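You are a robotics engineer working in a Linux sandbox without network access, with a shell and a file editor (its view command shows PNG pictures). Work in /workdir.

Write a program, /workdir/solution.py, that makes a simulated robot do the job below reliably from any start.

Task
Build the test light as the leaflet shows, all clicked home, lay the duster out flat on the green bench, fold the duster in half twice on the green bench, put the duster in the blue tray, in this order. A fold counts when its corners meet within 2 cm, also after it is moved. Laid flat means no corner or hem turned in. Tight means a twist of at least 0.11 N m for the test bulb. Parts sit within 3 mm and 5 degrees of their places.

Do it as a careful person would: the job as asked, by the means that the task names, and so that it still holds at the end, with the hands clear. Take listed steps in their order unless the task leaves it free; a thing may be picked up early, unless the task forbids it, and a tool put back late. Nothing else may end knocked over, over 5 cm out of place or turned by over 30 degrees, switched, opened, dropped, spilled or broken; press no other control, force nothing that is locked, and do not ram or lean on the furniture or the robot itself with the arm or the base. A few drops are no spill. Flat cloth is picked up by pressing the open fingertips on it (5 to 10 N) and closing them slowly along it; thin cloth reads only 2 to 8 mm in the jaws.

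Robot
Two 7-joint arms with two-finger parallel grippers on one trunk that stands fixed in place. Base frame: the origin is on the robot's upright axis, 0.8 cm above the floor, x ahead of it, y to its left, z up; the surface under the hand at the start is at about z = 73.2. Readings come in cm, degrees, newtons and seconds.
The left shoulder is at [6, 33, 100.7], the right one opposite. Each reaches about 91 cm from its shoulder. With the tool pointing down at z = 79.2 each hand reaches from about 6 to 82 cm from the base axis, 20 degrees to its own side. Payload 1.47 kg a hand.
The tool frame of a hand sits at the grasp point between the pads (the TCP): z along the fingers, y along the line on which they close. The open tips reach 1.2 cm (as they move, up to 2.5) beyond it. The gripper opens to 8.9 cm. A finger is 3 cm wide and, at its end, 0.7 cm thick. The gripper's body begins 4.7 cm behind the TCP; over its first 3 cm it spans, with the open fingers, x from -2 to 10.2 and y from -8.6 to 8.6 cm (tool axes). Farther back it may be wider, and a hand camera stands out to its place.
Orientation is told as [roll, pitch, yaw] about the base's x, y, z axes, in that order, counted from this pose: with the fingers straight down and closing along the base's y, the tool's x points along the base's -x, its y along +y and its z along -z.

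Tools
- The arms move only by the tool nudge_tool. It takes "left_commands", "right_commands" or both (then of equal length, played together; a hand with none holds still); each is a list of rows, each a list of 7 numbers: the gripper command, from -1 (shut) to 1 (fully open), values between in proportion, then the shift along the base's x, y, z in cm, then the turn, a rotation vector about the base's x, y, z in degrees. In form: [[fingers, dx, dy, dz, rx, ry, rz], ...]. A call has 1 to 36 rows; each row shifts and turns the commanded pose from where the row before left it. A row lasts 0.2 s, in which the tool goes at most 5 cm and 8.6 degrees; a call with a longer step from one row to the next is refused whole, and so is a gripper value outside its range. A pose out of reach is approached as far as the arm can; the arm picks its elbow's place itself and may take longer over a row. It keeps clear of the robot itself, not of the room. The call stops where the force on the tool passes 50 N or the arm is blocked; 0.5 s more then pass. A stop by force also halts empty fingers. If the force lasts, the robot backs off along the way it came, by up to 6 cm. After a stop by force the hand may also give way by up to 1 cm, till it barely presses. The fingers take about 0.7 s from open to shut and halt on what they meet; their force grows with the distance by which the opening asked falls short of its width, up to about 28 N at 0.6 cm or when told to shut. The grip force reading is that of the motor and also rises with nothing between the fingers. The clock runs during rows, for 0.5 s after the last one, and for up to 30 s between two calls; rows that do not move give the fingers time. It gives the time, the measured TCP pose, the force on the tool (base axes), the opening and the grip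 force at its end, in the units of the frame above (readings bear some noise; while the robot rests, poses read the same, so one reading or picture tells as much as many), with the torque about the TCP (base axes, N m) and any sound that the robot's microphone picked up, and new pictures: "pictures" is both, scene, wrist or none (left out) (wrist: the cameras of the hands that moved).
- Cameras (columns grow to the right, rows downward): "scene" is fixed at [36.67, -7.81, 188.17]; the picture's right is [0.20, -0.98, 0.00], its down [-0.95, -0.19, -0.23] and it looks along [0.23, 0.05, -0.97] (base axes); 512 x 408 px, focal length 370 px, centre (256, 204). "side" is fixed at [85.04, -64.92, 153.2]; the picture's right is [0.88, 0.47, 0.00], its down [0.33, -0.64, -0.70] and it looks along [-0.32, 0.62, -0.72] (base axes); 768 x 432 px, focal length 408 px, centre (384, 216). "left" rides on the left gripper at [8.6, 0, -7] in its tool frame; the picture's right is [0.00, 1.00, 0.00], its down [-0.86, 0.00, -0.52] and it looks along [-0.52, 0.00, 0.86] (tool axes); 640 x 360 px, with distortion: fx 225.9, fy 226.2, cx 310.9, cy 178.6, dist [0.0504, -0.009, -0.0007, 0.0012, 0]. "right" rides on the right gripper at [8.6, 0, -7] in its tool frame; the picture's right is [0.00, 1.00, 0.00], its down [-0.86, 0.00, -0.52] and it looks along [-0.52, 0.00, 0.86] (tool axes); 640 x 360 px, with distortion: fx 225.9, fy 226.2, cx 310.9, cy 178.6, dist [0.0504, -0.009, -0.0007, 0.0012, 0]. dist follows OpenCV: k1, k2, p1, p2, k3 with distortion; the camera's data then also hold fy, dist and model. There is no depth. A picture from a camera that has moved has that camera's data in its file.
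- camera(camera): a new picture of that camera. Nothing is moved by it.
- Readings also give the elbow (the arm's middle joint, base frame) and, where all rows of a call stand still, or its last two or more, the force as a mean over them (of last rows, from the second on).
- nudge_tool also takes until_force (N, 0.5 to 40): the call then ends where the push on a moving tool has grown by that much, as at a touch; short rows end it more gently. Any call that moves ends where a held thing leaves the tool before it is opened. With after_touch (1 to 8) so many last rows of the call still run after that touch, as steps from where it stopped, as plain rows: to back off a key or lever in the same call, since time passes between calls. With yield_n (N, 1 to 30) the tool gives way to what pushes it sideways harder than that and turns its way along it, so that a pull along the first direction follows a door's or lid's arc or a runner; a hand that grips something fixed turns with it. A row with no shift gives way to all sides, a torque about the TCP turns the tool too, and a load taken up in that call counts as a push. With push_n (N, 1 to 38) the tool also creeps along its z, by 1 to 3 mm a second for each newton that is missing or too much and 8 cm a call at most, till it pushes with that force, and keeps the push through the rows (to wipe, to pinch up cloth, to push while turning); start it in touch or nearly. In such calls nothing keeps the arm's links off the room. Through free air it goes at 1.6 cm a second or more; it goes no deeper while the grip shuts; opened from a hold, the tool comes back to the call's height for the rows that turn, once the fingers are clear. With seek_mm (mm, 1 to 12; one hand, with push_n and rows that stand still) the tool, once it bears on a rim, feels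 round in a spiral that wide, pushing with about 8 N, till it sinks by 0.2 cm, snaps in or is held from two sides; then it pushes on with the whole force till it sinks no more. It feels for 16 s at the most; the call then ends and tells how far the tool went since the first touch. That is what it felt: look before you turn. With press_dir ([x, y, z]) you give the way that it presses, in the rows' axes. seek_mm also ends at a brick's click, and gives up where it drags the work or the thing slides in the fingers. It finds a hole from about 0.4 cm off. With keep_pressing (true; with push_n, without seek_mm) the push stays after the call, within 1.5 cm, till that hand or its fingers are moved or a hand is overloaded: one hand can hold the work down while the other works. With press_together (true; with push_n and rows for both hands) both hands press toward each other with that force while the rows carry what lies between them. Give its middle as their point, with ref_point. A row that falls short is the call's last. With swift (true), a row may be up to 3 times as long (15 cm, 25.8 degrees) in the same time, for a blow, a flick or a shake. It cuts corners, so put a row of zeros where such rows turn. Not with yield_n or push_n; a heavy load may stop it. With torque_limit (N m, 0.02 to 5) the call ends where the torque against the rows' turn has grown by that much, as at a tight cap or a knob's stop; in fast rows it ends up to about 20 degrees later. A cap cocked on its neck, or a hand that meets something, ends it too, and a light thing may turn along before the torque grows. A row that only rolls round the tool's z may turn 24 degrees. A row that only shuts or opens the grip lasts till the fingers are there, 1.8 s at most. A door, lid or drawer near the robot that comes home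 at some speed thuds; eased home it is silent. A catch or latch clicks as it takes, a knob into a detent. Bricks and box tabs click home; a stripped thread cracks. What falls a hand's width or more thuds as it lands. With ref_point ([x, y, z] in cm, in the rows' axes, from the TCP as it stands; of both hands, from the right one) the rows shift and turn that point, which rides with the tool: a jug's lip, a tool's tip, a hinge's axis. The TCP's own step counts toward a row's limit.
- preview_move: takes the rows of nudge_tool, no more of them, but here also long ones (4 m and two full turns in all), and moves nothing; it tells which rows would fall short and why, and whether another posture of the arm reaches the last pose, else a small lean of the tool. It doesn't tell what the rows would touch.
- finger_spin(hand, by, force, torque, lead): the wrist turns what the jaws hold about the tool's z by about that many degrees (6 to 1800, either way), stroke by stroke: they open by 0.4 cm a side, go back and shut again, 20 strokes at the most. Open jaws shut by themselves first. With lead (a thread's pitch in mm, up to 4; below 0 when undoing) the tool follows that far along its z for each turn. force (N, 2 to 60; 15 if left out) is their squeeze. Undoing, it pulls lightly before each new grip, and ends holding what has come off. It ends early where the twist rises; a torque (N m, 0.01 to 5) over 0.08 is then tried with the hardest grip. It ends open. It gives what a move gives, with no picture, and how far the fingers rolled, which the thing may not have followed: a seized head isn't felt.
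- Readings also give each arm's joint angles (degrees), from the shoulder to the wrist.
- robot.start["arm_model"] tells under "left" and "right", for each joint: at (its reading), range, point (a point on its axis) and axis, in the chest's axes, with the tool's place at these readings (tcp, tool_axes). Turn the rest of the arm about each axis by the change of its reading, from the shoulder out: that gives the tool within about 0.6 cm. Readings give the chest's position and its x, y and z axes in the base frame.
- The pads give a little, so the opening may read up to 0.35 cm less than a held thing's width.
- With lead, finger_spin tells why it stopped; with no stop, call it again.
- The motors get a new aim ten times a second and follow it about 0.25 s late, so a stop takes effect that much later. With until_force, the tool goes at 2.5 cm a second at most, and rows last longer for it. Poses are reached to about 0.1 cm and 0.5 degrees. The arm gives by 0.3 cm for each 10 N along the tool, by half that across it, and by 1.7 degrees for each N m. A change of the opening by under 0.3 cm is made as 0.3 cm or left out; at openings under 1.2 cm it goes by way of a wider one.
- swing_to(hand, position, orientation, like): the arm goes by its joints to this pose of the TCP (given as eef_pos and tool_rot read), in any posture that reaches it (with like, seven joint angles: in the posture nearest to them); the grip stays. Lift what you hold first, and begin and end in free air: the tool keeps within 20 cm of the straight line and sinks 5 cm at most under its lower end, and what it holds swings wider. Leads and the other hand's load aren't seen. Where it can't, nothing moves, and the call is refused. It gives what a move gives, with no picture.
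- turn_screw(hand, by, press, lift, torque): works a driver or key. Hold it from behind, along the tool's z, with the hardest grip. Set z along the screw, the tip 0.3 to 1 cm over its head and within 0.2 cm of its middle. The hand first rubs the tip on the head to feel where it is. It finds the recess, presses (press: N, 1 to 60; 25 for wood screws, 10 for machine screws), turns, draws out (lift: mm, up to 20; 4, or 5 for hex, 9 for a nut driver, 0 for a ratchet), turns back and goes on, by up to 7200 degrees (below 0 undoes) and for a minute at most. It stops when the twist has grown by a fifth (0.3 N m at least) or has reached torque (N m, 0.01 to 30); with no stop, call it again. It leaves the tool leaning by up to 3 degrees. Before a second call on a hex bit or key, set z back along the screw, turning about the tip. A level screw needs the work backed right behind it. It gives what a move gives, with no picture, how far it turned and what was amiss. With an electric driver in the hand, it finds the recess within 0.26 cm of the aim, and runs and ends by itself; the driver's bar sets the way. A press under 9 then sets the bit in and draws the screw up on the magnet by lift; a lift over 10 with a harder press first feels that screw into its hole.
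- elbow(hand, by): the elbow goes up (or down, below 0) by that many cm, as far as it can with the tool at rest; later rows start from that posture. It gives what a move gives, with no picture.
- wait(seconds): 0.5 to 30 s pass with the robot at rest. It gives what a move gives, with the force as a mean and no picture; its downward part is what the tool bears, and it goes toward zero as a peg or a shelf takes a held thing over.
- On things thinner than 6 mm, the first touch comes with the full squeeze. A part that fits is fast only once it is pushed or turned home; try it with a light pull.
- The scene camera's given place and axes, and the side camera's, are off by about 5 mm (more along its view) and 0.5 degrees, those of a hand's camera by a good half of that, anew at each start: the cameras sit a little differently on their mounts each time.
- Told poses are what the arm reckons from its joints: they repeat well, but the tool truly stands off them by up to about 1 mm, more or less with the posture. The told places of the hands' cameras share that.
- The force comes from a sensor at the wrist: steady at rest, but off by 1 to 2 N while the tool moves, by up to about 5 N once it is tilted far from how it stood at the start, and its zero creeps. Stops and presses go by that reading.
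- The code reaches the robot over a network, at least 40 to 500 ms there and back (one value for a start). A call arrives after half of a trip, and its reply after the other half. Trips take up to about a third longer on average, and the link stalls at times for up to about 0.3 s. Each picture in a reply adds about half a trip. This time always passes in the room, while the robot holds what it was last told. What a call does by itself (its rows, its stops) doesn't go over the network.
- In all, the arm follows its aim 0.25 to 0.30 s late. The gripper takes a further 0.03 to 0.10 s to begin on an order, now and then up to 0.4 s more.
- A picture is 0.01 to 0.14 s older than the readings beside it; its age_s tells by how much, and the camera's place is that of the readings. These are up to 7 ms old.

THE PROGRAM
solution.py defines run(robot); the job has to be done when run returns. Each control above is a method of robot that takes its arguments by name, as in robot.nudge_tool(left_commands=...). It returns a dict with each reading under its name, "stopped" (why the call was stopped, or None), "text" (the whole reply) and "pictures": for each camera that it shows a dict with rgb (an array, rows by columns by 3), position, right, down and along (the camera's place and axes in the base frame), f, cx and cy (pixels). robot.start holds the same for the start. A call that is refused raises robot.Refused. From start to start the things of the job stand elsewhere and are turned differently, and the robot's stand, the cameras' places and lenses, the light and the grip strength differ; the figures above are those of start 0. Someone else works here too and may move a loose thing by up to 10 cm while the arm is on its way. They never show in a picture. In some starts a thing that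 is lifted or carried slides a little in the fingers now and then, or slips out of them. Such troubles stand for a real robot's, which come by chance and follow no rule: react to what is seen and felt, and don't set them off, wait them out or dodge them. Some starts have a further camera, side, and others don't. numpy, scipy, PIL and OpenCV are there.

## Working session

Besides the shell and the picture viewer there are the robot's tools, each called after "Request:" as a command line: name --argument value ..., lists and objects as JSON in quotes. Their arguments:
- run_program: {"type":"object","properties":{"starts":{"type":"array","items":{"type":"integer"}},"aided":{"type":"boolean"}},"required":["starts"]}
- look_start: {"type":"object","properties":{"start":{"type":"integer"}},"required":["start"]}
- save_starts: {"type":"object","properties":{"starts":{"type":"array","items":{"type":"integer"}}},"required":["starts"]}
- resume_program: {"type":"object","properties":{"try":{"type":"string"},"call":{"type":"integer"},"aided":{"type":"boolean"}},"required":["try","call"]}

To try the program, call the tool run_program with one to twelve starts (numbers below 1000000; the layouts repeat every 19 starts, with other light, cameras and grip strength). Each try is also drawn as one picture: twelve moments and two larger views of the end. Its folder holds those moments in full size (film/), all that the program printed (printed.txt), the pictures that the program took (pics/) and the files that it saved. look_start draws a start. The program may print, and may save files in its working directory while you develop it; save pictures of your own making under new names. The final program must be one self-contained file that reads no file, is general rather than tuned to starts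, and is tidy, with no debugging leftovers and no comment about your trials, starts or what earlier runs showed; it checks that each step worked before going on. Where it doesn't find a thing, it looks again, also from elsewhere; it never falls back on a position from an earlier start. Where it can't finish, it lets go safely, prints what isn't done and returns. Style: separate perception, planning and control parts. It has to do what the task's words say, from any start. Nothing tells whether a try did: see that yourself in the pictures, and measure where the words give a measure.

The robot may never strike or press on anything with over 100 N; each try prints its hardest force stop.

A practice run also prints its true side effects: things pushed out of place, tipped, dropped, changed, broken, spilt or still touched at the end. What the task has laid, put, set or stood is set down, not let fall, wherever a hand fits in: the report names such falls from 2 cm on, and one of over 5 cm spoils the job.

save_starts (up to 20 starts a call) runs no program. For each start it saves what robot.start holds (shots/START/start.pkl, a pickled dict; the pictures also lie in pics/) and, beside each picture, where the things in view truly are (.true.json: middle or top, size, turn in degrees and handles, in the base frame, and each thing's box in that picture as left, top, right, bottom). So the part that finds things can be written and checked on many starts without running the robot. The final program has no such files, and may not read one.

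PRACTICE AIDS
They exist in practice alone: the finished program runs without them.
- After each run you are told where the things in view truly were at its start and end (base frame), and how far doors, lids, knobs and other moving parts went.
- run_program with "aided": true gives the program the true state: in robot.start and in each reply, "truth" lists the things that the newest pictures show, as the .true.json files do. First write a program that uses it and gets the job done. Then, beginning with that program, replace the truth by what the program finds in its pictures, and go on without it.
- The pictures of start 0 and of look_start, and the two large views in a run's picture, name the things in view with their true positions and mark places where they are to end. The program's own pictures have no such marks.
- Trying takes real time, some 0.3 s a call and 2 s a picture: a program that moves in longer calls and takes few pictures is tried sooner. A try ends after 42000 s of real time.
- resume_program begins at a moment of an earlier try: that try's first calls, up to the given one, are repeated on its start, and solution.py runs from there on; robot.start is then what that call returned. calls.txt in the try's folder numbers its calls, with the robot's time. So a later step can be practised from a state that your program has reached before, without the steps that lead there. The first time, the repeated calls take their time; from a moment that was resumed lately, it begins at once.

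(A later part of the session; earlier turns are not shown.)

Request:
run_program --starts '[109,111,114,116,119,120,121,126,128,130,134,145]' --aided true

```text
start 109: the program ran to its end; ended at 1176 s after 712 calls; force stops 0; side effects: none; picture: runs/168_start109/film.png
truly, at the start (base frame, cm): skirt ring middle [37.0, -24.7, 75.5], turned 80.0 degrees; bulb holder middle [64.5, -8.6, 76.6], turned -143.0 degrees; test bulb middle [70.1, -20.8, 76.4], turned 147.0 degrees; switch module middle [44.7, -21.5, 75.7], turned -136.0 degrees; fuse bridge middle [71.9, -13.7, 75.3], turned -174.0 degrees; pilot neon middle [58.8, -35.2, 75.3], turned -47.0 degrees; probe terminal middle [67.3, -30.9, 75.3], turned -88.0 degrees; duster middle [55.6, 7.5, 76.1], its own corners [[47.0, 13.5, 74.6], [50.4, 4.1, 74.6], [54.2, -4.2, 75.9], [63.9, 14.2, 74.6]], 32% lying open; green bench top [65.5, -41.6, 74.6], turned -94.0 degrees; blue tray top [55.8, 32.8, 75.0], turned -94.0 degrees; solder reel middle [51.2, -52.6, 78.9], turned -94.0 degrees; folded beige shorts middle [47.7, -55.0, 77.0], turned -93.0 degrees; blue tray middle [55.8, 32.8, 76.0], turned -94.0 degrees; folded beige shorts middle [45.8, -56.3, 75.3], turned -95.0 degrees
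truly, at the end (base frame, cm): skirt ring middle [54.7, -17.1, 79.5], turned 173.0 degrees; bulb holder middle [54.7, -17.1, 78.8], turned -39.0 degrees; test bulb middle [54.7, -17.1, 82.5], turned 92.0 degrees; switch module middle [54.3, -22.8, 77.9], turned -95.0 degrees; fuse bridge middle [55.9, -28.2, 77.9], turned -94.0 degrees; pilot neon middle [52.1, -26.1, 77.8], turned -104.0 degrees; probe terminal middle [51.8, -29.1, 77.9], turned -87.0 degrees; duster middle [55.1, 34.1, 75.2], its own corners [[48.8, 27.1, 75.1], [49.0, 27.2, 75.1], [48.8, 27.3, 75.0], [49.0, 27.4, 75.4]], 26% lying open; green bench top [65.5, -41.6, 74.6], turned -94.0 degrees; blue tray top [55.8, 32.8, 75.0], turned -94.0 degrees; red tape middle [44.1, -60.6, 78.7], turned -94.0 degrees; blue tray middle [55.8, 32.8, 76.0], turned -94.0 degrees; folded beige shorts middle [47.7, -55.0, 77.0], turned -93.0 degrees; folded beige shorts middle [45.8, -56.3, 75.3], turned -95.0 degrees; solder reel middle [51.2, -52.6, 78.9], turned -94.0 degrees
The bulb holder: it isn't in the fingers; looking again.

start 111: the program ran to its end; ended at 1611 s after 944 calls; force stops 1, the hardest at 60 N; side effects: none; picture: runs/168_start111/film.png
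truly, at the start (base frame, cm): skirt ring middle [36.4, 0.4, 75.6], turned -64.0 degrees; bulb holder middle [54.6, 24.3, 76.7], turned 142.0 degrees; test bulb middle [41.4, 13.3, 76.6], turned 180.0 degrees; switch module middle [35.3, 30.5, 75.9], turned 71.0 degrees; fuse bridge middle [44.9, 21.2, 75.4], turned 59.0 degrees; pilot neon middle [65.0, 25.9, 75.4], turned 72.0 degrees; probe terminal middle [67.9, 19.6, 75.4], turned -24.0 degrees; duster middle [48.5, 39.1, 76.3], its own corners [[38.8, 40.5, 74.8], [46.3, 34.9, 74.8], [50.8, 37.5, 77.8], [50.8, 50.3, 75.0]], 29% lying open; green bench top [67.2, -4.9, 74.7], turned -78.0 degrees; blue tray top [36.8, 63.7, 75.1], turned -78.0 degrees; solder reel middle [56.6, -19.5, 79.0], turned -78.0 degrees; folded beige shorts middle [54.0, -22.7, 77.1], turned -76.0 degrees; folded beige shorts middle [52.5, -24.6, 75.5], turned -79.0 degrees; red tape middle [52.1, -29.2, 78.9], turned -78.0 degrees
truly, at the end (base frame, cm): skirt ring middle [49.9, 15.5, 79.6], turned 4.0 degrees; bulb holder middle [49.9, 15.6, 78.9], turned -151.0 degrees; test bulb middle [49.9, 15.6, 82.6], turned 98.0 degrees; switch module middle [51.2, 10.0, 78.1], turned -77.0 degrees; fuse bridge middle [54.3, 5.3, 78.0], turned -77.0 degrees; pilot neon middle [50.0, 6.2, 78.0], turned -84.0 degrees; probe terminal middle [50.6, 3.2, 78.0], turned 36.0 degrees; duster middle [37.7, 63.4, 75.5], its own corners [[32.6, 56.2, 75.3], [31.9, 56.4, 75.3], [31.9, 56.0, 75.2], [31.9, 56.7, 75.6]], 26% lying open; green bench top [67.2, -4.9, 74.7], turned -78.0 degrees; blue tray top [36.8, 63.7, 75.1], turned -78.0 degrees; red tape middle [52.1, -29.2, 78.9], turned -78.0 degrees; blue tray middle [36.8, 63.7, 76.1], turned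 -78.0 degrees; folded beige shorts middle [54.0, -22.7, 77.1], turned -76.0 degrees; folded beige shorts middle [52.5, -24.6, 75.5], turned -79.0 degrees; solder reel middle [56.6, -19.5, 79.0], turned -78.0 degrees; dish middle [76.0, -21.4, 75.8], turned -78.0 degrees
The pilot neon: swing_to was refused: it found no way there; nothing moved; looking again.
The duster: there is no room to turn it; looking again.
The duster: its hem wasn't caught well; looking again.

start 114: the program ran to its end; ended at 1139 s after 678 calls; force stops 0; side effects: none; picture: runs/168_start114/film.png
truly, at the start (base frame, cm): skirt ring middle [49.9, 7.2, 75.0], turned -20.0 degrees; bulb holder middle [47.7, -13.7, 76.1], turned -111.0 degrees; test bulb middle [46.7, -5.8, 76.0], turned -150.0 degrees; switch module middle [41.1, -17.2, 75.3], turned -87.0 degrees; fuse bridge middle [73.8, -14.7, 74.8], turned 166.0 degrees; pilot neon middle [56.5, 2.7, 74.8], turned -66.0 degrees; probe terminal middle [74.8, -7.2, 74.8], turned -104.0 degrees; duster middle [63.7, 20.2, 76.0], its own corners [[54.6, 23.7, 74.2], [59.8, 17.1, 74.2], [67.5, 6.4, 75.3], [69.7, 28.3, 74.2]], 32% lying open; green bench top [69.8, -27.5, 74.1], turned -94.0 degrees; blue tray top [60.3, 47.0, 74.5], turned -94.0 degrees; blue tray middle [60.3, 47.0, 75.5], turned -94.0 degrees; solder reel middle [55.4, -38.4, 78.4], turned -94.0 degrees; folded beige shorts middle [52.0, -40.7, 76.5], turned -93.0 degrees
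truly, at the end (base frame, cm): skirt ring middle [59.1, -3.0, 79.0], turned 69.0 degrees; bulb holder middle [59.1, -2.9, 78.3], turned -22.0 degrees; test bulb middle [59.1, -2.9, 82.0], turned 94.0 degrees; switch module middle [58.7, -8.6, 77.5], turned -95.0 degrees; fuse bridge middle [60.3, -14.0, 77.4], turned 86.0 degrees; pilot neon middle [56.4, -11.9, 77.4], turned -112.0 degrees; probe terminal middle [56.2, -14.9, 77.4], turned -58.0 degrees; duster middle [61.1, 47.7, 74.8], its own corners [[54.1, 53.8, 74.7], [54.4, 53.6, 74.8], [54.2, 53.4, 74.9], [54.3, 53.8, 74.6]], 26% lying open; green bench top [69.8, -27.5, 74.1], turned -94.0 degrees; blue tray top [60.3, 47.0, 74.5], turned -94.0 degrees; red tape middle [48.3, -46.4, 78.3], turned -94.0 degrees; folded beige shorts middle [52.0, -40.7, 76.5], turned -93.0 degrees; solder reel middle [55.4, -38.4, 78.4], turned -94.0 degrees; folded beige shorts middle [50.0, -42.1, 74.9], turned -96.0 degrees; blue tray middle [60.3, 47.0, 75.5], turned -94.0 degrees; dish middle [73.4, -45.8, 75.2], turned -94.0 degrees

start 116: the program ran to its end; ended at 9 s after 5 calls; force stops 0; side effects: none; picture: runs/168_start116/film.png
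truly, at the start (base frame, cm): skirt ring middle [35.4, -9.9, 75.0], turned -144.0 degrees; bulb holder middle [39.5, 15.2, 76.1], turned -82.0 degrees; test bulb middle [35.4, 6.1, 76.0], turned 133.0 degrees; switch module middle [51.9, 8.6, 75.2], turned 60.0 degrees; fuse bridge middle [46.0, 11.0, 74.8], turned 31.0 degrees; pilot neon middle [69.4, -6.5, 74.8], turned -53.0 degrees; probe terminal middle [60.6, 12.5, 74.8], turned 27.0 degrees; duster middle [56.8, 24.1, 75.8], its own corners [[51.5, 32.8, 74.2], [51.4, 22.5, 74.2], [57.4, 18.9, 77.7], [66.0, 29.5, 74.2]], 30% lying open; green bench top [62.1, -21.7, 74.1], turned -93.0 degrees; blue tray top [50.8, 52.5, 74.5], turned -93.0 degrees; solder reel middle [48.0, -33.0, 78.4], turned -93.0 degrees; folded beige shorts middle [44.6, -35.4, 76.5], turned -92.0 degrees; folded beige shorts middle [42.7, -36.8, 74.8], turned -94.0 degrees; blue tray middle [50.8, 52.5, 75.5], turned -93.0 degrees; red tape middle [41.1, -41.1, 78.3], turned -93.0 degrees; dish middle [66.2, -39.9, 75.2], turned -93.0 degrees
truly, at the end (base frame, cm): skirt ring middle [35.4, -9.9, 75.0], turned -144.0 degrees; bulb holder middle [39.5, 15.2, 76.1], turned -82.0 degrees; test bulb middle [35.4, 6.1, 76.0], turned 133.0 degrees; switch module middle [51.9, 8.6, 75.2], turned 60.0 degrees; fuse bridge middle [46.0, 11.0, 74.8], turned 31.0 degrees; pilot neon middle [69.4, -6.5, 74.8], turned -53.0 degrees; probe terminal middle [60.6, 12.5, 74.8], turned 27.0 degrees; duster middle [56.8, 24.1, 75.8], its own corners [[51.5, 32.8, 74.2], [51.4, 22.5, 74.2], [57.4, 18.9, 77.7], [66.0, 29.5, 74.2]], 30% lying open; green bench top [62.1, -21.7, 74.1], turned -93.0 degrees; blue tray top [50.8, 52.5, 74.5], turned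 -93.0 degrees; red tape middle [41.1, -41.1, 78.3], turned -93.0 degrees; solder reel middle [48.0, -33.0, 78.4], turned -93.0 degrees; folded beige shorts middle [44.6, -35.4, 76.5], turned -92.0 degrees; folded beige shorts middle [42.7, -36.8, 74.8], turned -94.0 degrees; blue tray middle [50.8, 52.5, 75.5], turned -93.0 degrees; dish middle [66.2, -39.9, 75.2], turned -93.0 degrees
Stopped because there is no clear way for the hand. Not done: fit the bulb holder; fit the skirt ring; fit the test bulb; fit the switch; fit the fuse bridge; fit the probe terminal; fit the pilot neon; lay the duster flat, fold it twice and put it in the tray; check the catches.
The left hand isn't parked: there is no clear way for the hand.

start 119: the program ran to its end; ended at 1250 s after 649 calls; force stops 0; side effects: none; picture: runs/168_start119/film.png
truly, at the start (base frame, cm): skirt ring middle [34.1, -12.0, 75.8], turned -160.0 degrees; bulb holder middle [29.0, -4.1, 76.9], turned -80.0 degrees; test bulb middle [33.4, 5.0, 76.8], turned -70.0 degrees; switch module middle [57.0, -8.7, 76.1], turned -85.0 degrees; fuse bridge middle [56.2, 11.4, 75.6], turned 114.0 degrees; pilot neon middle [35.3, -5.8, 75.6], turned -128.0 degrees; probe terminal middle [56.9, -20.8, 75.6], turned -84.0 degrees; duster middle [44.5, 18.4, 76.7], its own corners [[37.2, 25.3, 76.8], [37.8, 15.9, 75.0], [40.6, 6.2, 77.7], [52.0, 22.4, 75.0]], 33% lying open; green bench top [56.7, -27.3, 74.9], turned -94.0 degrees; blue tray top [46.4, 47.0, 75.3], turned -94.0 degrees; solder reel middle [42.4, -38.4, 79.2], turned -94.0 degrees; leaflet middle [73.6, -11.8, 88.2], turned -103.0 degrees; folded beige shorts middle [39.0, -40.8, 77.3], turned -92.0 degrees;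 folded beige shorts middle [37.1, -42.1, 75.7], turned -95.0 degrees; red tape middle [35.4, -46.5, 79.1], turned -94.0 degrees; blue tray middle [46.4, 47.0, 76.3], turned -94.0 degrees
truly, at the end (base frame, cm): skirt ring middle [45.7, -2.8, 79.8], turned -73.0 degrees; bulb holder middle [45.7, -2.9, 79.1], turned 9.0 degrees; test bulb middle [45.7, -2.9, 82.8], turned 129.0 degrees; switch module middle [45.3, -8.6, 78.3], turned -94.0 degrees; fuse bridge middle [47.0, -14.0, 78.2], turned 86.0 degrees; pilot neon middle [43.1, -11.9, 78.2], turned -27.0 degrees; probe terminal middle [42.9, -14.9, 78.2], turned -170.0 degrees; duster middle [47.1, 46.1, 75.6], its own corners [[39.5, 41.4, 75.5], [39.7, 40.8, 75.5], [39.4, 40.9, 75.6], [39.4, 41.3, 75.4]], 26% lying open; green bench top [56.7, -27.3, 74.9], turned -94.0 degrees; blue tray top [46.4, 47.0, 75.3], turned -94.0 degrees; red tape middle [35.4, -46.5, 79.1], turned -94.0 degrees; solder reel middle [42.4, -38.4, 79.2], turned -94.0 degrees; blue tray middle [46.4, 47.0, 76.3], turned -94.0 degrees; folded beige shorts middle [39.0, -40.8, 77.3], turned -92.0 degrees; folded beige shorts middle [37.1, -42.1, 75.7], turned -95.0 degrees; dish middle [60.5, -45.6, 76.0], turned -94.0 degrees

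start 120: the program ran to its end; ended at 1158 s after 755 calls; force stops 0; side effects: none; picture: runs/168_start120/film.png
truly, at the start (base frame, cm): skirt ring middle [47.5, -4.3, 75.9], turned 3.0 degrees; bulb holder middle [40.4, -2.6, 77.0], turned -11.0 degrees; test bulb middle [72.0, 1.7, 76.9], turned 21.0 degrees; switch module middle [41.1, -23.0, 76.1], turned 96.0 degrees; fuse bridge middle [62.0, 1.8, 75.7], turned -10.0 degrees; pilot neon middle [47.3, 10.0, 75.7], turned 140.0 degrees; probe terminal middle [36.1, -18.9, 75.7], turned -36.0 degrees; duster middle [52.6, 18.7, 76.8], its own corners [[45.4, 25.4, 75.0], [49.7, 16.0, 75.1], [53.0, 5.6, 78.6], [63.3, 25.9, 75.0]], 36% lying open; green bench top [67.9, -27.5, 75.0], turned -87.0 degrees; blue tray top [49.5, 45.3, 75.4], turned -87.0 degrees; solder reel middle [55.0, -40.1, 79.3], turned -87.0 degrees; folded beige shorts middle [51.9, -42.8, 77.4], turned -86.0 degrees; folded beige shorts middle [50.1, -44.4, 75.7], turned -89.0 degrees; red tape middle [48.9, -48.9, 79.2], turned -87.0 degrees; blue tray middle [49.5, 45.3, 76.4], turned -87.0 degrees
truly, at the end (base frame, cm): skirt ring middle [54.4, -4.4, 79.9], turned 75.0 degrees; bulb holder middle [54.3, -4.4, 79.2], turned 61.0 degrees; test bulb middle [54.3, -4.4, 82.9], turned -153.0 degrees; switch module middle [54.6, -10.1, 78.3], turned -87.0 degrees; fuse bridge middle [56.9, -15.3, 78.3], turned 93.0 degrees; pilot neon middle [52.8, -13.7, 78.2], turned 98.0 degrees; probe terminal middle [52.9, -16.6, 78.3], turned 21.0 degrees; duster middle [50.4, 45.2, 75.7], its own corners [[44.1, 38.5, 75.6], [44.4, 38.2, 75.6], [44.2, 38.2, 75.7], [44.3, 38.6, 75.4]], 25% lying open; green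 bench top [67.9, -27.5, 75.0], turned -87.0 degrees; blue tray top [49.5, 45.3, 75.4], turned -87.0 degrees; red tape middle [48.9, -48.9, 79.2], turned -87.0 degrees; blue tray middle [49.5, 45.3, 76.4], turned -87.0 degrees; folded beige shorts middle [51.9, -42.8, 77.4], turned -86.0 degrees; folded beige shorts middle [50.1, -44.4, 75.7], turned -89.0 degrees; solder reel middle [55.0, -40.1, 79.3], turned -87.0 degrees; grey shorts middle [59.0, -84.4, 78.3], its own corners (two of the hem, then the upper outer ends) [[54.4, -83.5, 75.1], [55.9, -96.5, 75.1], [66.3, -95.9, 75.5], [68.2, -80.9, 75.2]], the middle of its top edge [61.4, -91.8, 75.1], 18% lying open
The test bulb: swing_to was refused: it found no way there; nothing moved; looking again.
The test bulb: swing_to was refused: it found no way there; nothing moved; looking again.

start 121: the program ran to its end; ended at 1208 s after 640 calls; force stops 0; side effects: none; picture: runs/168_start121/film.png
truly, at the start (base frame, cm): skirt ring middle [37.2, 1.5, 74.1], turned 119.0 degrees; bulb holder middle [36.5, -6.6, 75.2], turned 66.0 degrees; test bulb middle [56.5, -0.3, 75.1], turned -125.0 degrees; switch module middle [43.1, -7.6, 74.4], turned 42.0 degrees; fuse bridge middle [68.3, -15.0, 73.9], turned 59.0 degrees; pilot neon middle [60.3, -22.5, 73.9], turned -152.0 degrees; probe terminal middle [60.8, -13.8, 73.9], turned -110.0 degrees; duster middle [45.6, 19.7, 75.1], its own corners [[35.0, 22.8, 73.4], [42.5, 15.8, 73.3], [50.0, 7.5, 74.5], [48.8, 27.8, 73.4]], 32% lying open; green bench top [67.4, -26.0, 73.2], turned -79.0 degrees; blue tray top [39.1, 43.4, 73.6], turned -79.0 degrees; solder reel middle [56.4, -40.3, 77.6], turned -79.0 degrees; folded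 beige shorts middle [53.7, -43.4, 75.7], turned -78.0 degrees; folded beige shorts middle [52.1, -45.2, 74.0], turned -81.0 degrees; red tape middle [51.6, -49.8, 77.4], turned -79.0 degrees; blue tray middle [39.1, 43.4, 74.6], turned -79.0 degrees; dish middle [75.7, -42.7, 74.3], turned -79.0 degrees
truly, at the end (base frame, cm): skirt ring middle [50.8, -5.0, 78.1], turned -154.0 degrees; bulb holder middle [50.8, -5.1, 77.4], turned 154.0 degrees; test bulb middle [50.8, -5.1, 81.2], turned 94.0 degrees; switch module middle [51.8, -10.6, 76.6], turned 101.0 degrees; fuse bridge middle [54.8, -15.5, 76.6], turned -79.0 degrees; pilot neon middle [50.5, -14.4, 76.5], turned -74.0 degrees; probe terminal middle [51.1, -17.4, 76.6], turned -1.0 degrees; duster middle [38.8, 42.6, 74.0], its own corners [[46.9, 38.5, 74.8], [45.9, 38.5, 73.8], [46.9, 38.6, 73.7], [46.5, 38.4, 74.9]], 26% lying open; green bench top [67.4, -26.0, 73.2], turned -79.0 degrees; blue tray top [39.1, 43.4, 73.6], turned -79.0 degrees; red tape middle [51.6, -49.8, 77.4], turned -79.0 degrees; blue tray middle [39.1, 43.4, 74.6], turned -79.0 degrees; folded beige shorts middle [53.7, -43.4, 75.7], turned -78.0 degrees; solder reel middle [56.4, -40.3, 77.6], turned -79.0 degrees; folded beige shorts middle [52.1, -45.2, 74.0], turned -81.0 degrees; dish middle [75.7, -42.7, 74.3], turned -79.0 degrees

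start 126: the program ran to its end; ended at 1314 s after 663 calls; force stops 0; side effects: none; picture: runs/168_start126/film.png
truly, at the start (base frame, cm): skirt ring middle [38.7, -24.3, 75.7], turned -28.0 degrees; bulb holder middle [60.7, -13.9, 76.8], turned -117.0 degrees; test bulb middle [69.2, -13.1, 76.7], turned 78.0 degrees; switch module middle [48.0, -17.3, 75.9], turned -175.0 degrees; fuse bridge middle [55.5, 4.9, 75.5], turned 29.0 degrees; pilot neon middle [69.2, -2.9, 75.5], turned -84.0 degrees; probe terminal middle [38.8, -2.8, 75.5], turned 172.0 degrees; duster middle [53.1, 16.5, 76.5], its own corners [[43.3, 20.3, 74.9], [48.2, 11.2, 74.9], [52.7, 5.4, 74.9], [59.4, 22.8, 74.9]], 35% lying open; green bench top [69.0, -25.7, 74.8], turned -79.0 degrees; blue tray top [40.4, 43.6, 75.2], turned -79.0 degrees; solder reel middle [58.0, -40.0, 79.1], turned -79.0 degrees
truly, at the end (base frame, cm): skirt ring middle [52.2, -4.9, 79.7], turned 149.0 degrees; bulb holder middle [52.2, -4.8, 79.0], turned -45.0 degrees; test bulb middle [52.2, -4.8, 82.7], turned 94.0 degrees; switch module middle [53.3, -10.4, 78.2], turned -79.0 degrees; fuse bridge middle [56.2, -15.2, 78.1], turned -80.0 degrees; pilot neon middle [52.0, -14.2, 78.1], turned 7.0 degrees; probe terminal middle [52.5, -17.1, 78.1], turned 46.0 degrees; duster middle [33.0, 14.4, 75.2], its own corners [[33.2, 27.4, 77.4], [41.9, 3.1, 75.9], [41.4, 2.2, 75.1], [34.7, 28.6, 75.0]], 43% lying open; green bench top [69.0, -25.7, 74.8], turned -79.0 degrees; blue tray top [40.4, 43.6, 75.2], turned -79.0 degrees; red tape middle [53.2, -49.6, 79.0], turned -79.0 degrees; folded beige shorts middle [55.2, -43.2, 77.2], turned -78.0 degrees; solder reel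 middle [58.0, -40.0, 79.1], turned -79.0 degrees; folded beige shorts middle [53.7, -45.0, 75.6], turned -81.0 degrees; dish middle [77.3, -42.4, 75.9], turned -79.0 degrees; grey shorts middle [68.2, -83.3, 78.1], its own corners (two of the hem, then the upper outer ends) [[63.5, -83.1, 74.9], [66.8, -95.7, 74.9], [77.1, -93.6, 75.4], [76.8, -78.6, 75.0]], the middle of its top edge [71.6, -90.4, 74.9], 18% lying open
The duster: its hem wasn't caught well; looking again.

start 128: the program ran to its end; ended at 8 s after 5 calls; force stops 0; side effects: none; picture: runs/168_start128/film.png
truly, at the start (base frame, cm): skirt ring middle [37.0, -24.7, 74.7], turned 80.0 degrees; bulb holder middle [64.5, -8.6, 75.8], turned -143.0 degrees; test bulb middle [70.1, -20.8, 75.7], turned 147.0 degrees; switch module middle [44.7, -21.5, 74.9], turned -136.0 degrees; fuse bridge middle [71.9, -13.7, 74.5], turned -174.0 degrees; pilot neon middle [58.8, -35.2, 74.5], turned -47.0 degrees; probe terminal middle [67.3, -30.9, 74.5], turned -88.0 degrees; duster middle [55.6, 7.5, 75.4], its own corners [[47.0, 13.5, 73.9], [50.4, 4.1, 73.9], [54.2, -4.2, 75.1], [63.9, 14.2, 73.9]], 32% lying open; green bench top [65.5, -41.6, 73.8], turned -94.0 degrees; blue tray top [55.8, 32.8, 74.2], turned -94.0 degrees; solder reel middle [51.2, -52.6, 78.1], turned -94.0 degrees; folded beige shorts middle [47.7, -55.0, 76.2], turned -93.0 degrees; blue tray middle [55.8, 32.8, 75.2], turned -94.0 degrees; folded beige shorts middle [45.8, -56.3, 74.6], turned -95.0 degrees; red tape middle [44.1, -60.6, 78.0], turned -94.0 degrees
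truly, at the end (base frame, cm): skirt ring middle [37.0, -24.7, 74.7], turned 80.0 degrees; bulb holder middle [64.5, -8.6, 75.8], turned -143.0 degrees; test bulb middle [70.1, -20.8, 75.7], turned 147.0 degrees; switch module middle [44.7, -21.5, 74.9], turned -136.0 degrees; fuse bridge middle [71.9, -13.7, 74.5], turned -174.0 degrees; pilot neon middle [58.8, -35.2, 74.5], turned -47.0 degrees; probe terminal middle [67.3, -30.9, 74.5], turned -88.0 degrees; duster middle [55.6, 7.5, 75.4], its own corners [[47.0, 13.5, 73.9], [50.4, 4.1, 73.9], [54.2, -4.2, 75.1], [63.9, 14.2, 73.9]], 32% lying open; green bench top [65.5, -41.6, 73.8], turned -94.0 degrees; blue tray top [55.8, 32.8, 74.2], turned -94.0 degrees; blue tray middle [55.8, 32.8, 75.2], turned -94.0 degrees; solder reel middle [51.2, -52.6, 78.1], turned -94.0 degrees; folded beige shorts middle [47.7, -55.0, 76.2], turned -93.0 degrees; folded beige shorts middle [45.8, -56.3, 74.6], turned -95.0 degrees; red tape middle [44.1, -60.6, 78.0], turned -94.0 degrees
Stopped because there is no clear way for the hand. Not done: fit the bulb holder; fit the skirt ring; fit the test bulb; fit the switch; fit the fuse bridge; fit the probe terminal; fit the pilot neon; lay the duster flat, fold it twice and put it in the tray; check the catches.
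The right hand isn't parked: there is no clear way for the hand.

start 130: the program ran to its end; ended at 1608 s after 758 calls; force stops 0; side effects: none; picture: runs/168_start130/film.png
truly, at the start (base frame, cm): skirt ring middle [36.4, 0.4, 73.9], turned -64.0 degrees; bulb holder middle [54.6, 24.3, 75.0], turned 142.0 degrees; test bulb middle [41.4, 13.3, 74.9], turned 180.0 degrees; switch module middle [35.3, 30.5, 74.2], turned 71.0 degrees; fuse bridge middle [44.9, 21.2, 73.7], turned 59.0 degrees; pilot neon middle [65.0, 25.9, 73.7], turned 72.0 degrees; probe terminal middle [67.9, 19.6, 73.7], turned -24.0 degrees; duster middle [48.5, 39.1, 74.6], its own corners [[38.8, 40.5, 73.1], [46.3, 34.9, 73.1], [50.8, 37.5, 76.1], [50.8, 50.3, 73.3]], 29% lying open; green bench top [67.2, -4.9, 73.0], turned -78.0 degrees; blue tray top [36.8, 63.7, 73.4], turned -78.0 degrees; solder reel middle [56.6, -19.5, 77.3], turned -78.0 degrees; folded beige shorts middle [54.0, -22.7, 75.4], turned -76.0 degrees; folded beige shorts middle [52.5, -24.5, 73.8], turned -79.0 degrees; blue tray middle [36.8, 63.7, 74.4], turned -78.0 degrees; red tape middle [52.1, -29.2, 77.2], turned -78.0 degrees
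truly, at the end (base frame, cm): skirt ring middle [50.0, 15.6, 77.9], turned 28.0 degrees; bulb holder middle [49.9, 15.6, 77.2], turned -123.0 degrees; test bulb middle [49.9, 15.6, 81.0], turned 123.0 degrees; switch module middle [51.2, 10.0, 76.4], turned -78.0 degrees; fuse bridge middle [54.3, 5.3, 76.3], turned -78.0 degrees; pilot neon middle [50.0, 6.2, 76.3], turned -93.0 degrees; probe terminal middle [50.6, 3.3, 76.3], turned -169.0 degrees; duster middle [37.4, 64.6, 73.7], its own corners [[43.7, 58.2, 73.6], [43.3, 58.5, 73.5], [44.6, 58.5, 73.9], [44.8, 58.8, 73.8]], 27% lying open; green bench top [67.2, -4.9, 73.0], turned -78.0 degrees; blue tray top [36.8, 63.7, 73.4], turned -78.0 degrees; red tape middle [52.1, -29.2, 77.2], turned -78.0 degrees; blue tray middle [36.8, 63.7, 74.4], turned -78.0 degrees; folded beige shorts middle [54.0, -22.7, 75.4], turned -76.0 degrees; solder reel middle [56.6, -19.5, 77.3], turned -78.0 degrees; folded beige shorts middle [52.5, -24.5, 73.8], turned -79.0 degrees; dish middle [76.0, -21.4, 74.1], turned -78.0 degrees

start 134: the program ran to its end; ended at 1383 s after 768 calls; force stops 0; side effects: none; picture: runs/168_start134/film.png
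truly, at the start (base frame, cm): skirt ring middle [32.5, 29.5, 74.0], turned 155.0 degrees; bulb holder middle [39.8, 10.4, 75.1], turned 42.0 degrees; test bulb middle [64.1, 24.6, 75.0], turned -124.0 degrees; switch module middle [37.6, 18.4, 74.3], turned -50.0 degrees; fuse bridge middle [62.9, 5.2, 73.8], turned -92.0 degrees; pilot neon middle [51.8, 34.4, 73.8], turned 148.0 degrees; probe terminal middle [70.4, 7.7, 73.8], turned -98.0 degrees; duster middle [41.4, 54.1, 74.7], its own corners [[33.4, 58.2, 73.2], [37.4, 51.0, 73.2], [44.0, 49.3, 76.7], [49.6, 61.7, 73.4]], 31% lying open; green bench top [61.6, 4.1, 73.1], turned -86.0 degrees; blue tray top [41.6, 76.4, 73.5], turned -86.0 degrees; grey shorts middle [53.9, -53.0, 76.5], its own corners (two of the hem, then the upper outer ends) [[49.3, -52.2, 73.3], [51.1, -65.1, 73.2], [61.5, -64.3, 73.7], [63.1, -49.3, 73.3]], the middle of its top edge [56.5, -60.4, 73.3], 18% lying open; red tape middle [43.1, -17.7, 77.3], turned -86.0 degrees; folded beige shorts middle [45.9, -11.6, 75.5], turned -85.0 degrees; folded beige shorts middle [44.2, -13.2, 73.9], turned -87.0 degrees; solder reel middle [49.0, -8.8, 77.4], turned -86.0 degrees; dish middle [67.9, -13.5, 74.2], turned -86.0 degrees
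truly, at the end (base frame, cm): skirt ring middle [47.5, 26.8, 78.0], turned -133.0 degrees; bulb holder middle [47.5, 26.9, 77.3], turned 115.0 degrees; test bulb middle [47.5, 26.9, 81.0], turned -117.0 degrees; switch module middle [47.9, 21.2, 76.5], turned -87.0 degrees; fuse bridge middle [50.3, 16.1, 76.4], turned -86.0 degrees; pilot neon middle [46.2, 17.6, 76.4], turned -74.0 degrees; probe terminal middle [46.4, 14.6, 76.4], turned -48.0 degrees; duster middle [41.1, 75.2, 73.8], its own corners [[48.9, 69.7, 73.6], [48.9, 70.0, 73.6], [48.7, 70.1, 73.7], [48.6, 70.9, 74.1]], 26% lying open; green bench top [61.6, 4.1, 73.1], turned -86.0 degrees; blue tray top [41.6, 76.4, 73.5], turned -86.0 degrees; red tape middle [43.1, -17.7, 77.3], turned -86.0 degrees; solder reel middle [49.0, -8.8, 77.4], turned -86.0 degrees; folded beige shorts middle [45.9, -11.6, 75.5], turned -85.0 degrees; folded beige shorts middle [44.2, -13.2, 73.9], turned -87.0 degrees; blue tray middle [41.6, 76.4, 74.5], turned -86.0 degrees; dish middle [67.9, -13.5, 74.2], turned -86.0 degrees
The fuse bridge: it has moved; looking again.
The duster: there is no clear way for the hand; looking again.

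start 145: the program ran to its end; ended at 1271 s after 744 calls; force stops 0; side effects: none; picture: runs/168_start145/film.png
truly, at the start (base frame, cm): skirt ring middle [38.7, -24.3, 74.7], turned -28.0 degrees; bulb holder middle [60.7, -13.9, 75.8], turned -117.0 degrees; test bulb middle [69.2, -13.1, 75.7], turned 78.0 degrees; switch module middle [48.0, -17.3, 74.9], turned -175.0 degrees; fuse bridge middle [55.5, 4.9, 74.5], turned 29.0 degrees; pilot neon middle [69.2, -2.9, 74.5], turned -84.0 degrees; probe terminal middle [38.8, -2.8, 74.5], turned 172.0 degrees; duster middle [53.1, 16.5, 75.4], its own corners [[43.3, 20.3, 73.9], [48.2, 11.2, 73.9], [52.7, 5.4, 73.9], [59.4, 22.8, 73.9]], 35% lying open; green bench top [69.0, -25.7, 73.8], turned -79.0 degrees; blue tray top [40.4, 43.6, 74.2], turned -79.0 degrees; solder reel middle [58.0, -40.0, 78.1], turned -79.0 degrees; folded beige shorts middle [55.2, -43.2, 76.2], turned -78.0 degrees; folded beige shorts middle [53.7, -45.0, 74.5], turned -81.0 degrees; red tape middle [53.2, -49.6, 77.9], turned -79.0 degrees
truly, at the end (base frame, cm): skirt ring middle [52.3, -4.8, 78.7], turned 59.0 degrees; bulb holder middle [52.2, -4.8, 78.0], turned -36.0 degrees; test bulb middle [52.2, -4.8, 81.7], turned 78.0 degrees; switch module middle [53.3, -10.4, 77.1], turned -79.0 degrees; fuse bridge middle [55.6, 6.8, 74.5], turned 64.0 degrees; pilot neon middle [69.2, -2.9, 74.5], turned -84.0 degrees; probe terminal middle [38.8, -2.8, 74.5], turned 172.0 degrees; duster middle [54.0, 15.7, 75.2], its own corners [[43.4, 22.1, 73.8], [48.1, 11.1, 73.9], [53.1, 5.4, 75.0], [61.5, 21.1, 73.9]], 37% lying open; green bench top [69.0, -25.7, 73.8], turned -79.0 degrees;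 blue tray top [40.4, 43.6, 74.2], turned -79.0 degrees; red tape middle [53.2, -49.6, 77.9], turned -79.0 degrees; blue tray middle [40.4, 43.6, 75.2], turned -79.0 degrees; folded beige shorts middle [55.2, -43.2, 76.2], turned -78.0 degrees; solder reel middle [58.0, -40.0, 78.1], turned -79.0 degrees; folded beige shorts middle [53.7, -45.0, 74.5], turned -81.0 degrees; dish middle [77.3, -42.4, 74.9], turned -79.0 degrees
The test bulb: the fingers met something; looking again.
The test bulb: the fingers met something; looking again.
The test bulb: the fingers met something; looking again.
The test bulb: it has moved; looking again.
The fuse bridge: it isn't in the fingers; looking again.
Stopped because the fuse bridge is nowhere to be seen. Not done: fit the fuse bridge; fit the probe terminal; fit the pilot neon; lay the duster flat, fold it twice and put it in the tray; check the catches.
```

```bash
cd /workdir; ./dg.sh 168 | grep .
```

```text
109(14) 7p t937 4f0: [0.21 0.17] f1=1.33 f1=1.24 [0.21] f2=1.08 f2=0.91 [0.32] f2=0.47 
111(16) 7p t1138 13f0: {# 739 nudge_tool STOPPED stopped in row 13 (left hand): the force on t} {#780 there is no room to turn it} [0.0 0.17] {#809 its hem wasn't caught well} [0.17 0.17] f1=1.03 f1=1.42 [0.2] f2=1.19 f2=1.31 [0.31] f2=0.91 
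114(0) 7p t844 7f0: [0.17 0.17] f1=0.54 f1=0.83 [0.19] f2=0.46 f2=0.79 [0.31] f2=0.51 
116(2) 0p  0f0: 
119(5) 7p t963 4f0: [0.16 0.16] f1=0.84 [0.2] f2=0.73 f2=0.71 [0.32] f2=0.63 
120(6) 7p t912 5f0: [0.17 0.17] f1=0.75 f1=0.73 [0.24] f2=0.86 f2=0.88 [0.32] f2=0.51 
121(7) 7p t911 5f0: [0.16 0.16] f1=1.77 f1=1.81 [0.2] f2=1.77 f2=1.93 [0.31] f2=1.41 
126(12) 7p t1082 7f0: [0.15 0.0] {#621 its hem wasn't caught well} {# 622 nudge_tool STOPPED stopped in row 4 (left hand): the arm was blo} [0.2 0.15] f1=3.07! {EXC Done() [('run', 2515), ('run', 2355), ('do_job', 2346), ('finish',} 
128(14) 0p  0f0: 
130(16) 7p t1212 7f0: [0.15 0.15] f1=0.77 f1=0.73 [0.24] f2=1.91 f2=2.01 [0.33] f2=1.56 
134(1) 7p t1026 8f0: {#664 there is no clear way for the hand; looking aga} [0.16 0.16] f1=0.33 f1=0.59 [0.2] f2=0.78 f2=1.01 [0.32] f2=1.33 
145(12) 4p t1022 0f0: 
```

Request:
save_starts --starts '[116,128,117,118,122,123,124,125,127,129,131,132,133,135,136,137,138,139,140,141]'

```text
shots/116: start.pkl, pics/000_scene.true.json, pics/000_right.true.json, pics/000_left.true.json, pics/000_side.true.json
shots/128: start.pkl, pics/000_scene.true.json, pics/000_right.true.json, pics/000_left.true.json, pics/000_side.true.json
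shots/117: start.pkl, pics/000_scene.true.json, pics/000_right.true.json, pics/000_left.true.json, pics/000_side.true.json
shots/118: start.pkl, pics/000_scene.true.json, pics/000_right.true.json, pics/000_left.true.json, pics/000_side.true.json
shots/122: start.pkl, pics/000_scene.true.json, pics/000_right.true.json, pics/000_left.true.json, pics/000_side.true.json
shots/123: start.pkl, pics/000_scene.true.json, pics/000_right.true.json, pics/000_left.true.json, pics/000_side.true.json
shots/124: start.pkl, pics/000_scene.true.json, pics/000_right.true.json, pics/000_left.true.json, pics/000_side.true.json
shots/125: start.pkl, pics/000_scene.true.json, pics/000_right.true.json, pics/000_left.true.json, pics/000_side.true.json
shots/127: start.pkl, pics/000_scene.true.json, pics/000_right.true.json, pics/000_left.true.json, pics/000_side.true.json
shots/129: start.pkl, pics/000_scene.true.json, pics/000_right.true.json, pics/000_left.true.json, pics/000_side.true.json
shots/131: start.pkl, pics/000_scene.true.json, pics/000_right.true.json, pics/000_left.true.json, pics/000_side.true.json
shots/132: start.pkl, pics/000_scene.true.json, pics/000_right.true.json, pics/000_left.true.json, pics/000_side.true.json
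shots/133: start.pkl, pics/000_scene.true.json, pics/000_right.true.json, pics/000_left.true.json, pics/000_side.true.json
shots/135: start.pkl, pics/000_scene.true.json, pics/000_right.true.json, pics/000_left.true.json, pics/000_side.true.json
shots/136: start.pkl, pics/000_scene.true.json, pics/000_right.true.json, pics/000_left.true.json, pics/000_side.true.json
shots/137: start.pkl, pics/000_scene.true.json, pics/000_right.true.json, pics/000_left.true.json, pics/000_side.true.json
shots/138: start.pkl, pics/000_scene.true.json, pics/000_right.true.json, pics/000_left.true.json, pics/000_side.true.json
shots/139: start.pkl, pics/000_scene.true.json, pics/000_right.true.json, pics/000_left.true.json, pics/000_side.true.json
shots/140: start.pkl, pics/000_scene.true.json, pics/000_right.true.json, pics/000_left.true.json, pics/000_side.true.json
shots/141: start.pkl, pics/000_scene.true.json, pics/000_right.true.json, pics/000_left.true.json, pics/000_side.true.json
```

```bash
cd /workdir && cat > dev/s0.py <<'E'
import sys; sys.path.insert(0,'dev')
from lib import *
def first(k):
    class R: start=pickle.load(open('shots/%d/start.pkl'%k,'rb'))
    c=Workcell(Link(R)); P=R.start['pictures']
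    views=[View(P[h.side],View.told_pose(P[h.side]),h.pose,h.opening) for h in c.hands]+[View(P['scene'],View.told_pose(P['scene']))]
    frame, share = find_board(views, (15, -65), (100, 65), USUAL_BENCH_HEIGHT + np.arange(-3, 4), range(-45, 46, 3), 0.5)
    c.left.frame=c.right.frame=frame; views=[v.placed_in(frame) for v in views]; c.scene=Scene(views); return c,views,share
if __name__=='__main__':
  for k in map(int,sys.argv[1:]):
    c,views,share=first(k); S=c.scene; sp=S.space(); out=[]
    for h in c.hands:
        try: sp.route(h,sp.parking(h),8.8,None,True); r='ok'
        except Mishap as e: r='FAIL'
        out.append('%s z%.0f c%.1f e%.0f'%(r,h.pose[2,3],sp.clearance([h.pose],8.8)[0],sp.elbow_room(h,h.read('joint angles')[None])[0]))
    E=inverse(true_frame(shot_truth(k)))@c.left.frame
    print(k,k%19,'%.2f'%share,E[:3,3].round(1),'%.0f'%bearing(E[:3,0]),S.low.round(),S.high.round(),len(S.clutter),'%.0f'%S.clutter[:,2].max(),*out,flush=True)
E
python dev/s0.py 116 128 117 118; cat src/24_board.py; grep -n "CLUTTER\|LEAFLET\|BACK_ROW" src/10_models.py
```

```text
116 2 0.80 [ 0.4 -0.4 -0.1] -0 [-19. -60.] [48. 67.] 8974 28 ok z28 c3.0 e16 ok z27 c3.0 e83
128 14 0.81 [ 0.2 -0.2 -0.8] 1 [-22. -60.] [48. 67.] 10017 28 ok z29 c3.0 e14 ok z34 c3.0 e82
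117 3 0.85 [ 0.6 -0.  -0.4] 1 [-22. -60.] [48. 66.] 9914 28 ok z26 c3.0 e20 ok z31 c3.0 e86
118 4 0.84 [-0.2  0.3 -0.2] -0 [-23. -60.] [48. 68.] 9599 28 ok z33 c3.0 e13 ok z31 c3.0 e92
def find_board(views, low, high, heights, yaws, cell):
    """The pose of the wooden rectangle that is most like the board, and the share of it that is seen."""
    places, best = grid(low, high, cell), (-np.inf, None)
    offsets = grid((-13, -13), (13, 13), cell)
    for height in heights:
        points = at_height(places, height + 0.8 * BOARD_SIZE[2])  # Its sides add to its outline.
        wood, green = (sum(view.sample(view.colours[name], points) for view in views) for name in ("wood", "green"))
        wood, green = (layer / np.maximum(wood + green, 1) for layer in (wood, green))
        for yaw in yaws:
            beyond = np.max(np.abs(offsets @ turn(UP * yaw)[:2, :2]) - BOARD_SIZE[:2] / 2, -1)
            inside = np.clip(0.5 - beyond / cell, 0, 1)
            likeness = (cv2.filter2D(wood, -1, 2 * inside - (beyond < 2.5), borderType=cv2.BORDER_CONSTANT)
                        - cv2.filter2D(green, -1, inside)) / inside.sum()
            index = np.unravel_index(np.argmax(likeness), likeness.shape)
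            if likeness[index] > best[0]:
                best = likeness[index], pose_of(at_height(places[index], height), turn(UP * yaw))
    return best[::-1]


def match_rims(view, pieces, reach):
    """The shift in pixels from where the rims should be in the view to where they are, and how well they match."""
    left, top, width, height = window = view.window(np.concatenate(pieces), 4)
    tops = [piece[piece[:, 2] > RIM_TOP - 0.01] for piece in pieces]
    template = 0.45 * view.silhouette(pieces, window) + 0.55 * view.silhouette(tops, window)
    if np.sum(template * cut_out(view.unhidden, window)) <= 0.97 * template.sum():
        return np.zeros(2), 0
    area = cut_out(view.rgb[..., 2], (left - reach, top - reach, width + 2 * reach, height + 2 * reach))
    match = cv2.matchTemplate(area.astype(np.float32), cv2.GaussianBlur(template, (0, 0), 0.8), cv2.TM_CCOEFF_NORMED)
    _, best, _, (x, y) = cv2.minMaxLoc(match[1:-1, 1:-1])
    before, at, after = np.stack([match[y + 1, x:x + 3], match[y:y + 3, x + 1]], 1)
    return np.array([x, y]) + 1 - reach + (after - before) / np.maximum(4 * at - 2 * (before + after), 1e-6), best


def calibrate(views, told_mount):
    """Fits the board's pose and the camera's mount to the rims in one hand's views, and corrects the views."""
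    tools = [view.tool for view in views]

    def place(guess):
        board, mount = pose_of(guess[:3], turn(UP * guess[3])), told_mount @ pose_of(guess[4:7], turn(guess[7:]))
        for view, tool in zip(views, tools):
            view.tool = inverse(board) @ tool
            view.pose = view.tool @ mount
        return board, mount

    def misses(guess):
        place(guess)
        return np.concatenate([view.project(point) - pixel for view, point, pixel in sightings] + [guess[4:]]) / 0.3

    guess = np.zeros(10)
    for reach in (18, 6, 3):
        place(guess)
        sightings = []
        for view, (part, pieces) in itertools.product(views, RIMS.items()):
            shift, match = match_rims(view, pieces, reach)
            point = at_height(part.seat[:3, 3], RIM_TOP)
            if match > 0.6:
                sightings.append((view, point, view.project(point) + shift))
        if len(sightings) < min(3 * len(views), 12):
            raise Mishap("the board's seats aren't seen clearly")
        guess = optimize.least_squares(misses, guess, loss="soft_l1", f_scale=2).x
    if np.median(np.abs(misses(guess))) > 2:
        raise Mishap("the pictures of the board disagree")
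    return place(guess)


25:CLUTTER_EDGE_HEIGHT, CLUTTER_HEIGHT = 3.6, 7
26:LEAFLET_HEIGHT, LEAFLET_SLOPE = 28, 2.5
27:BACK_ROW = 44  # From this far behind the bench's front edge, things may rise as the leaflet does.
```

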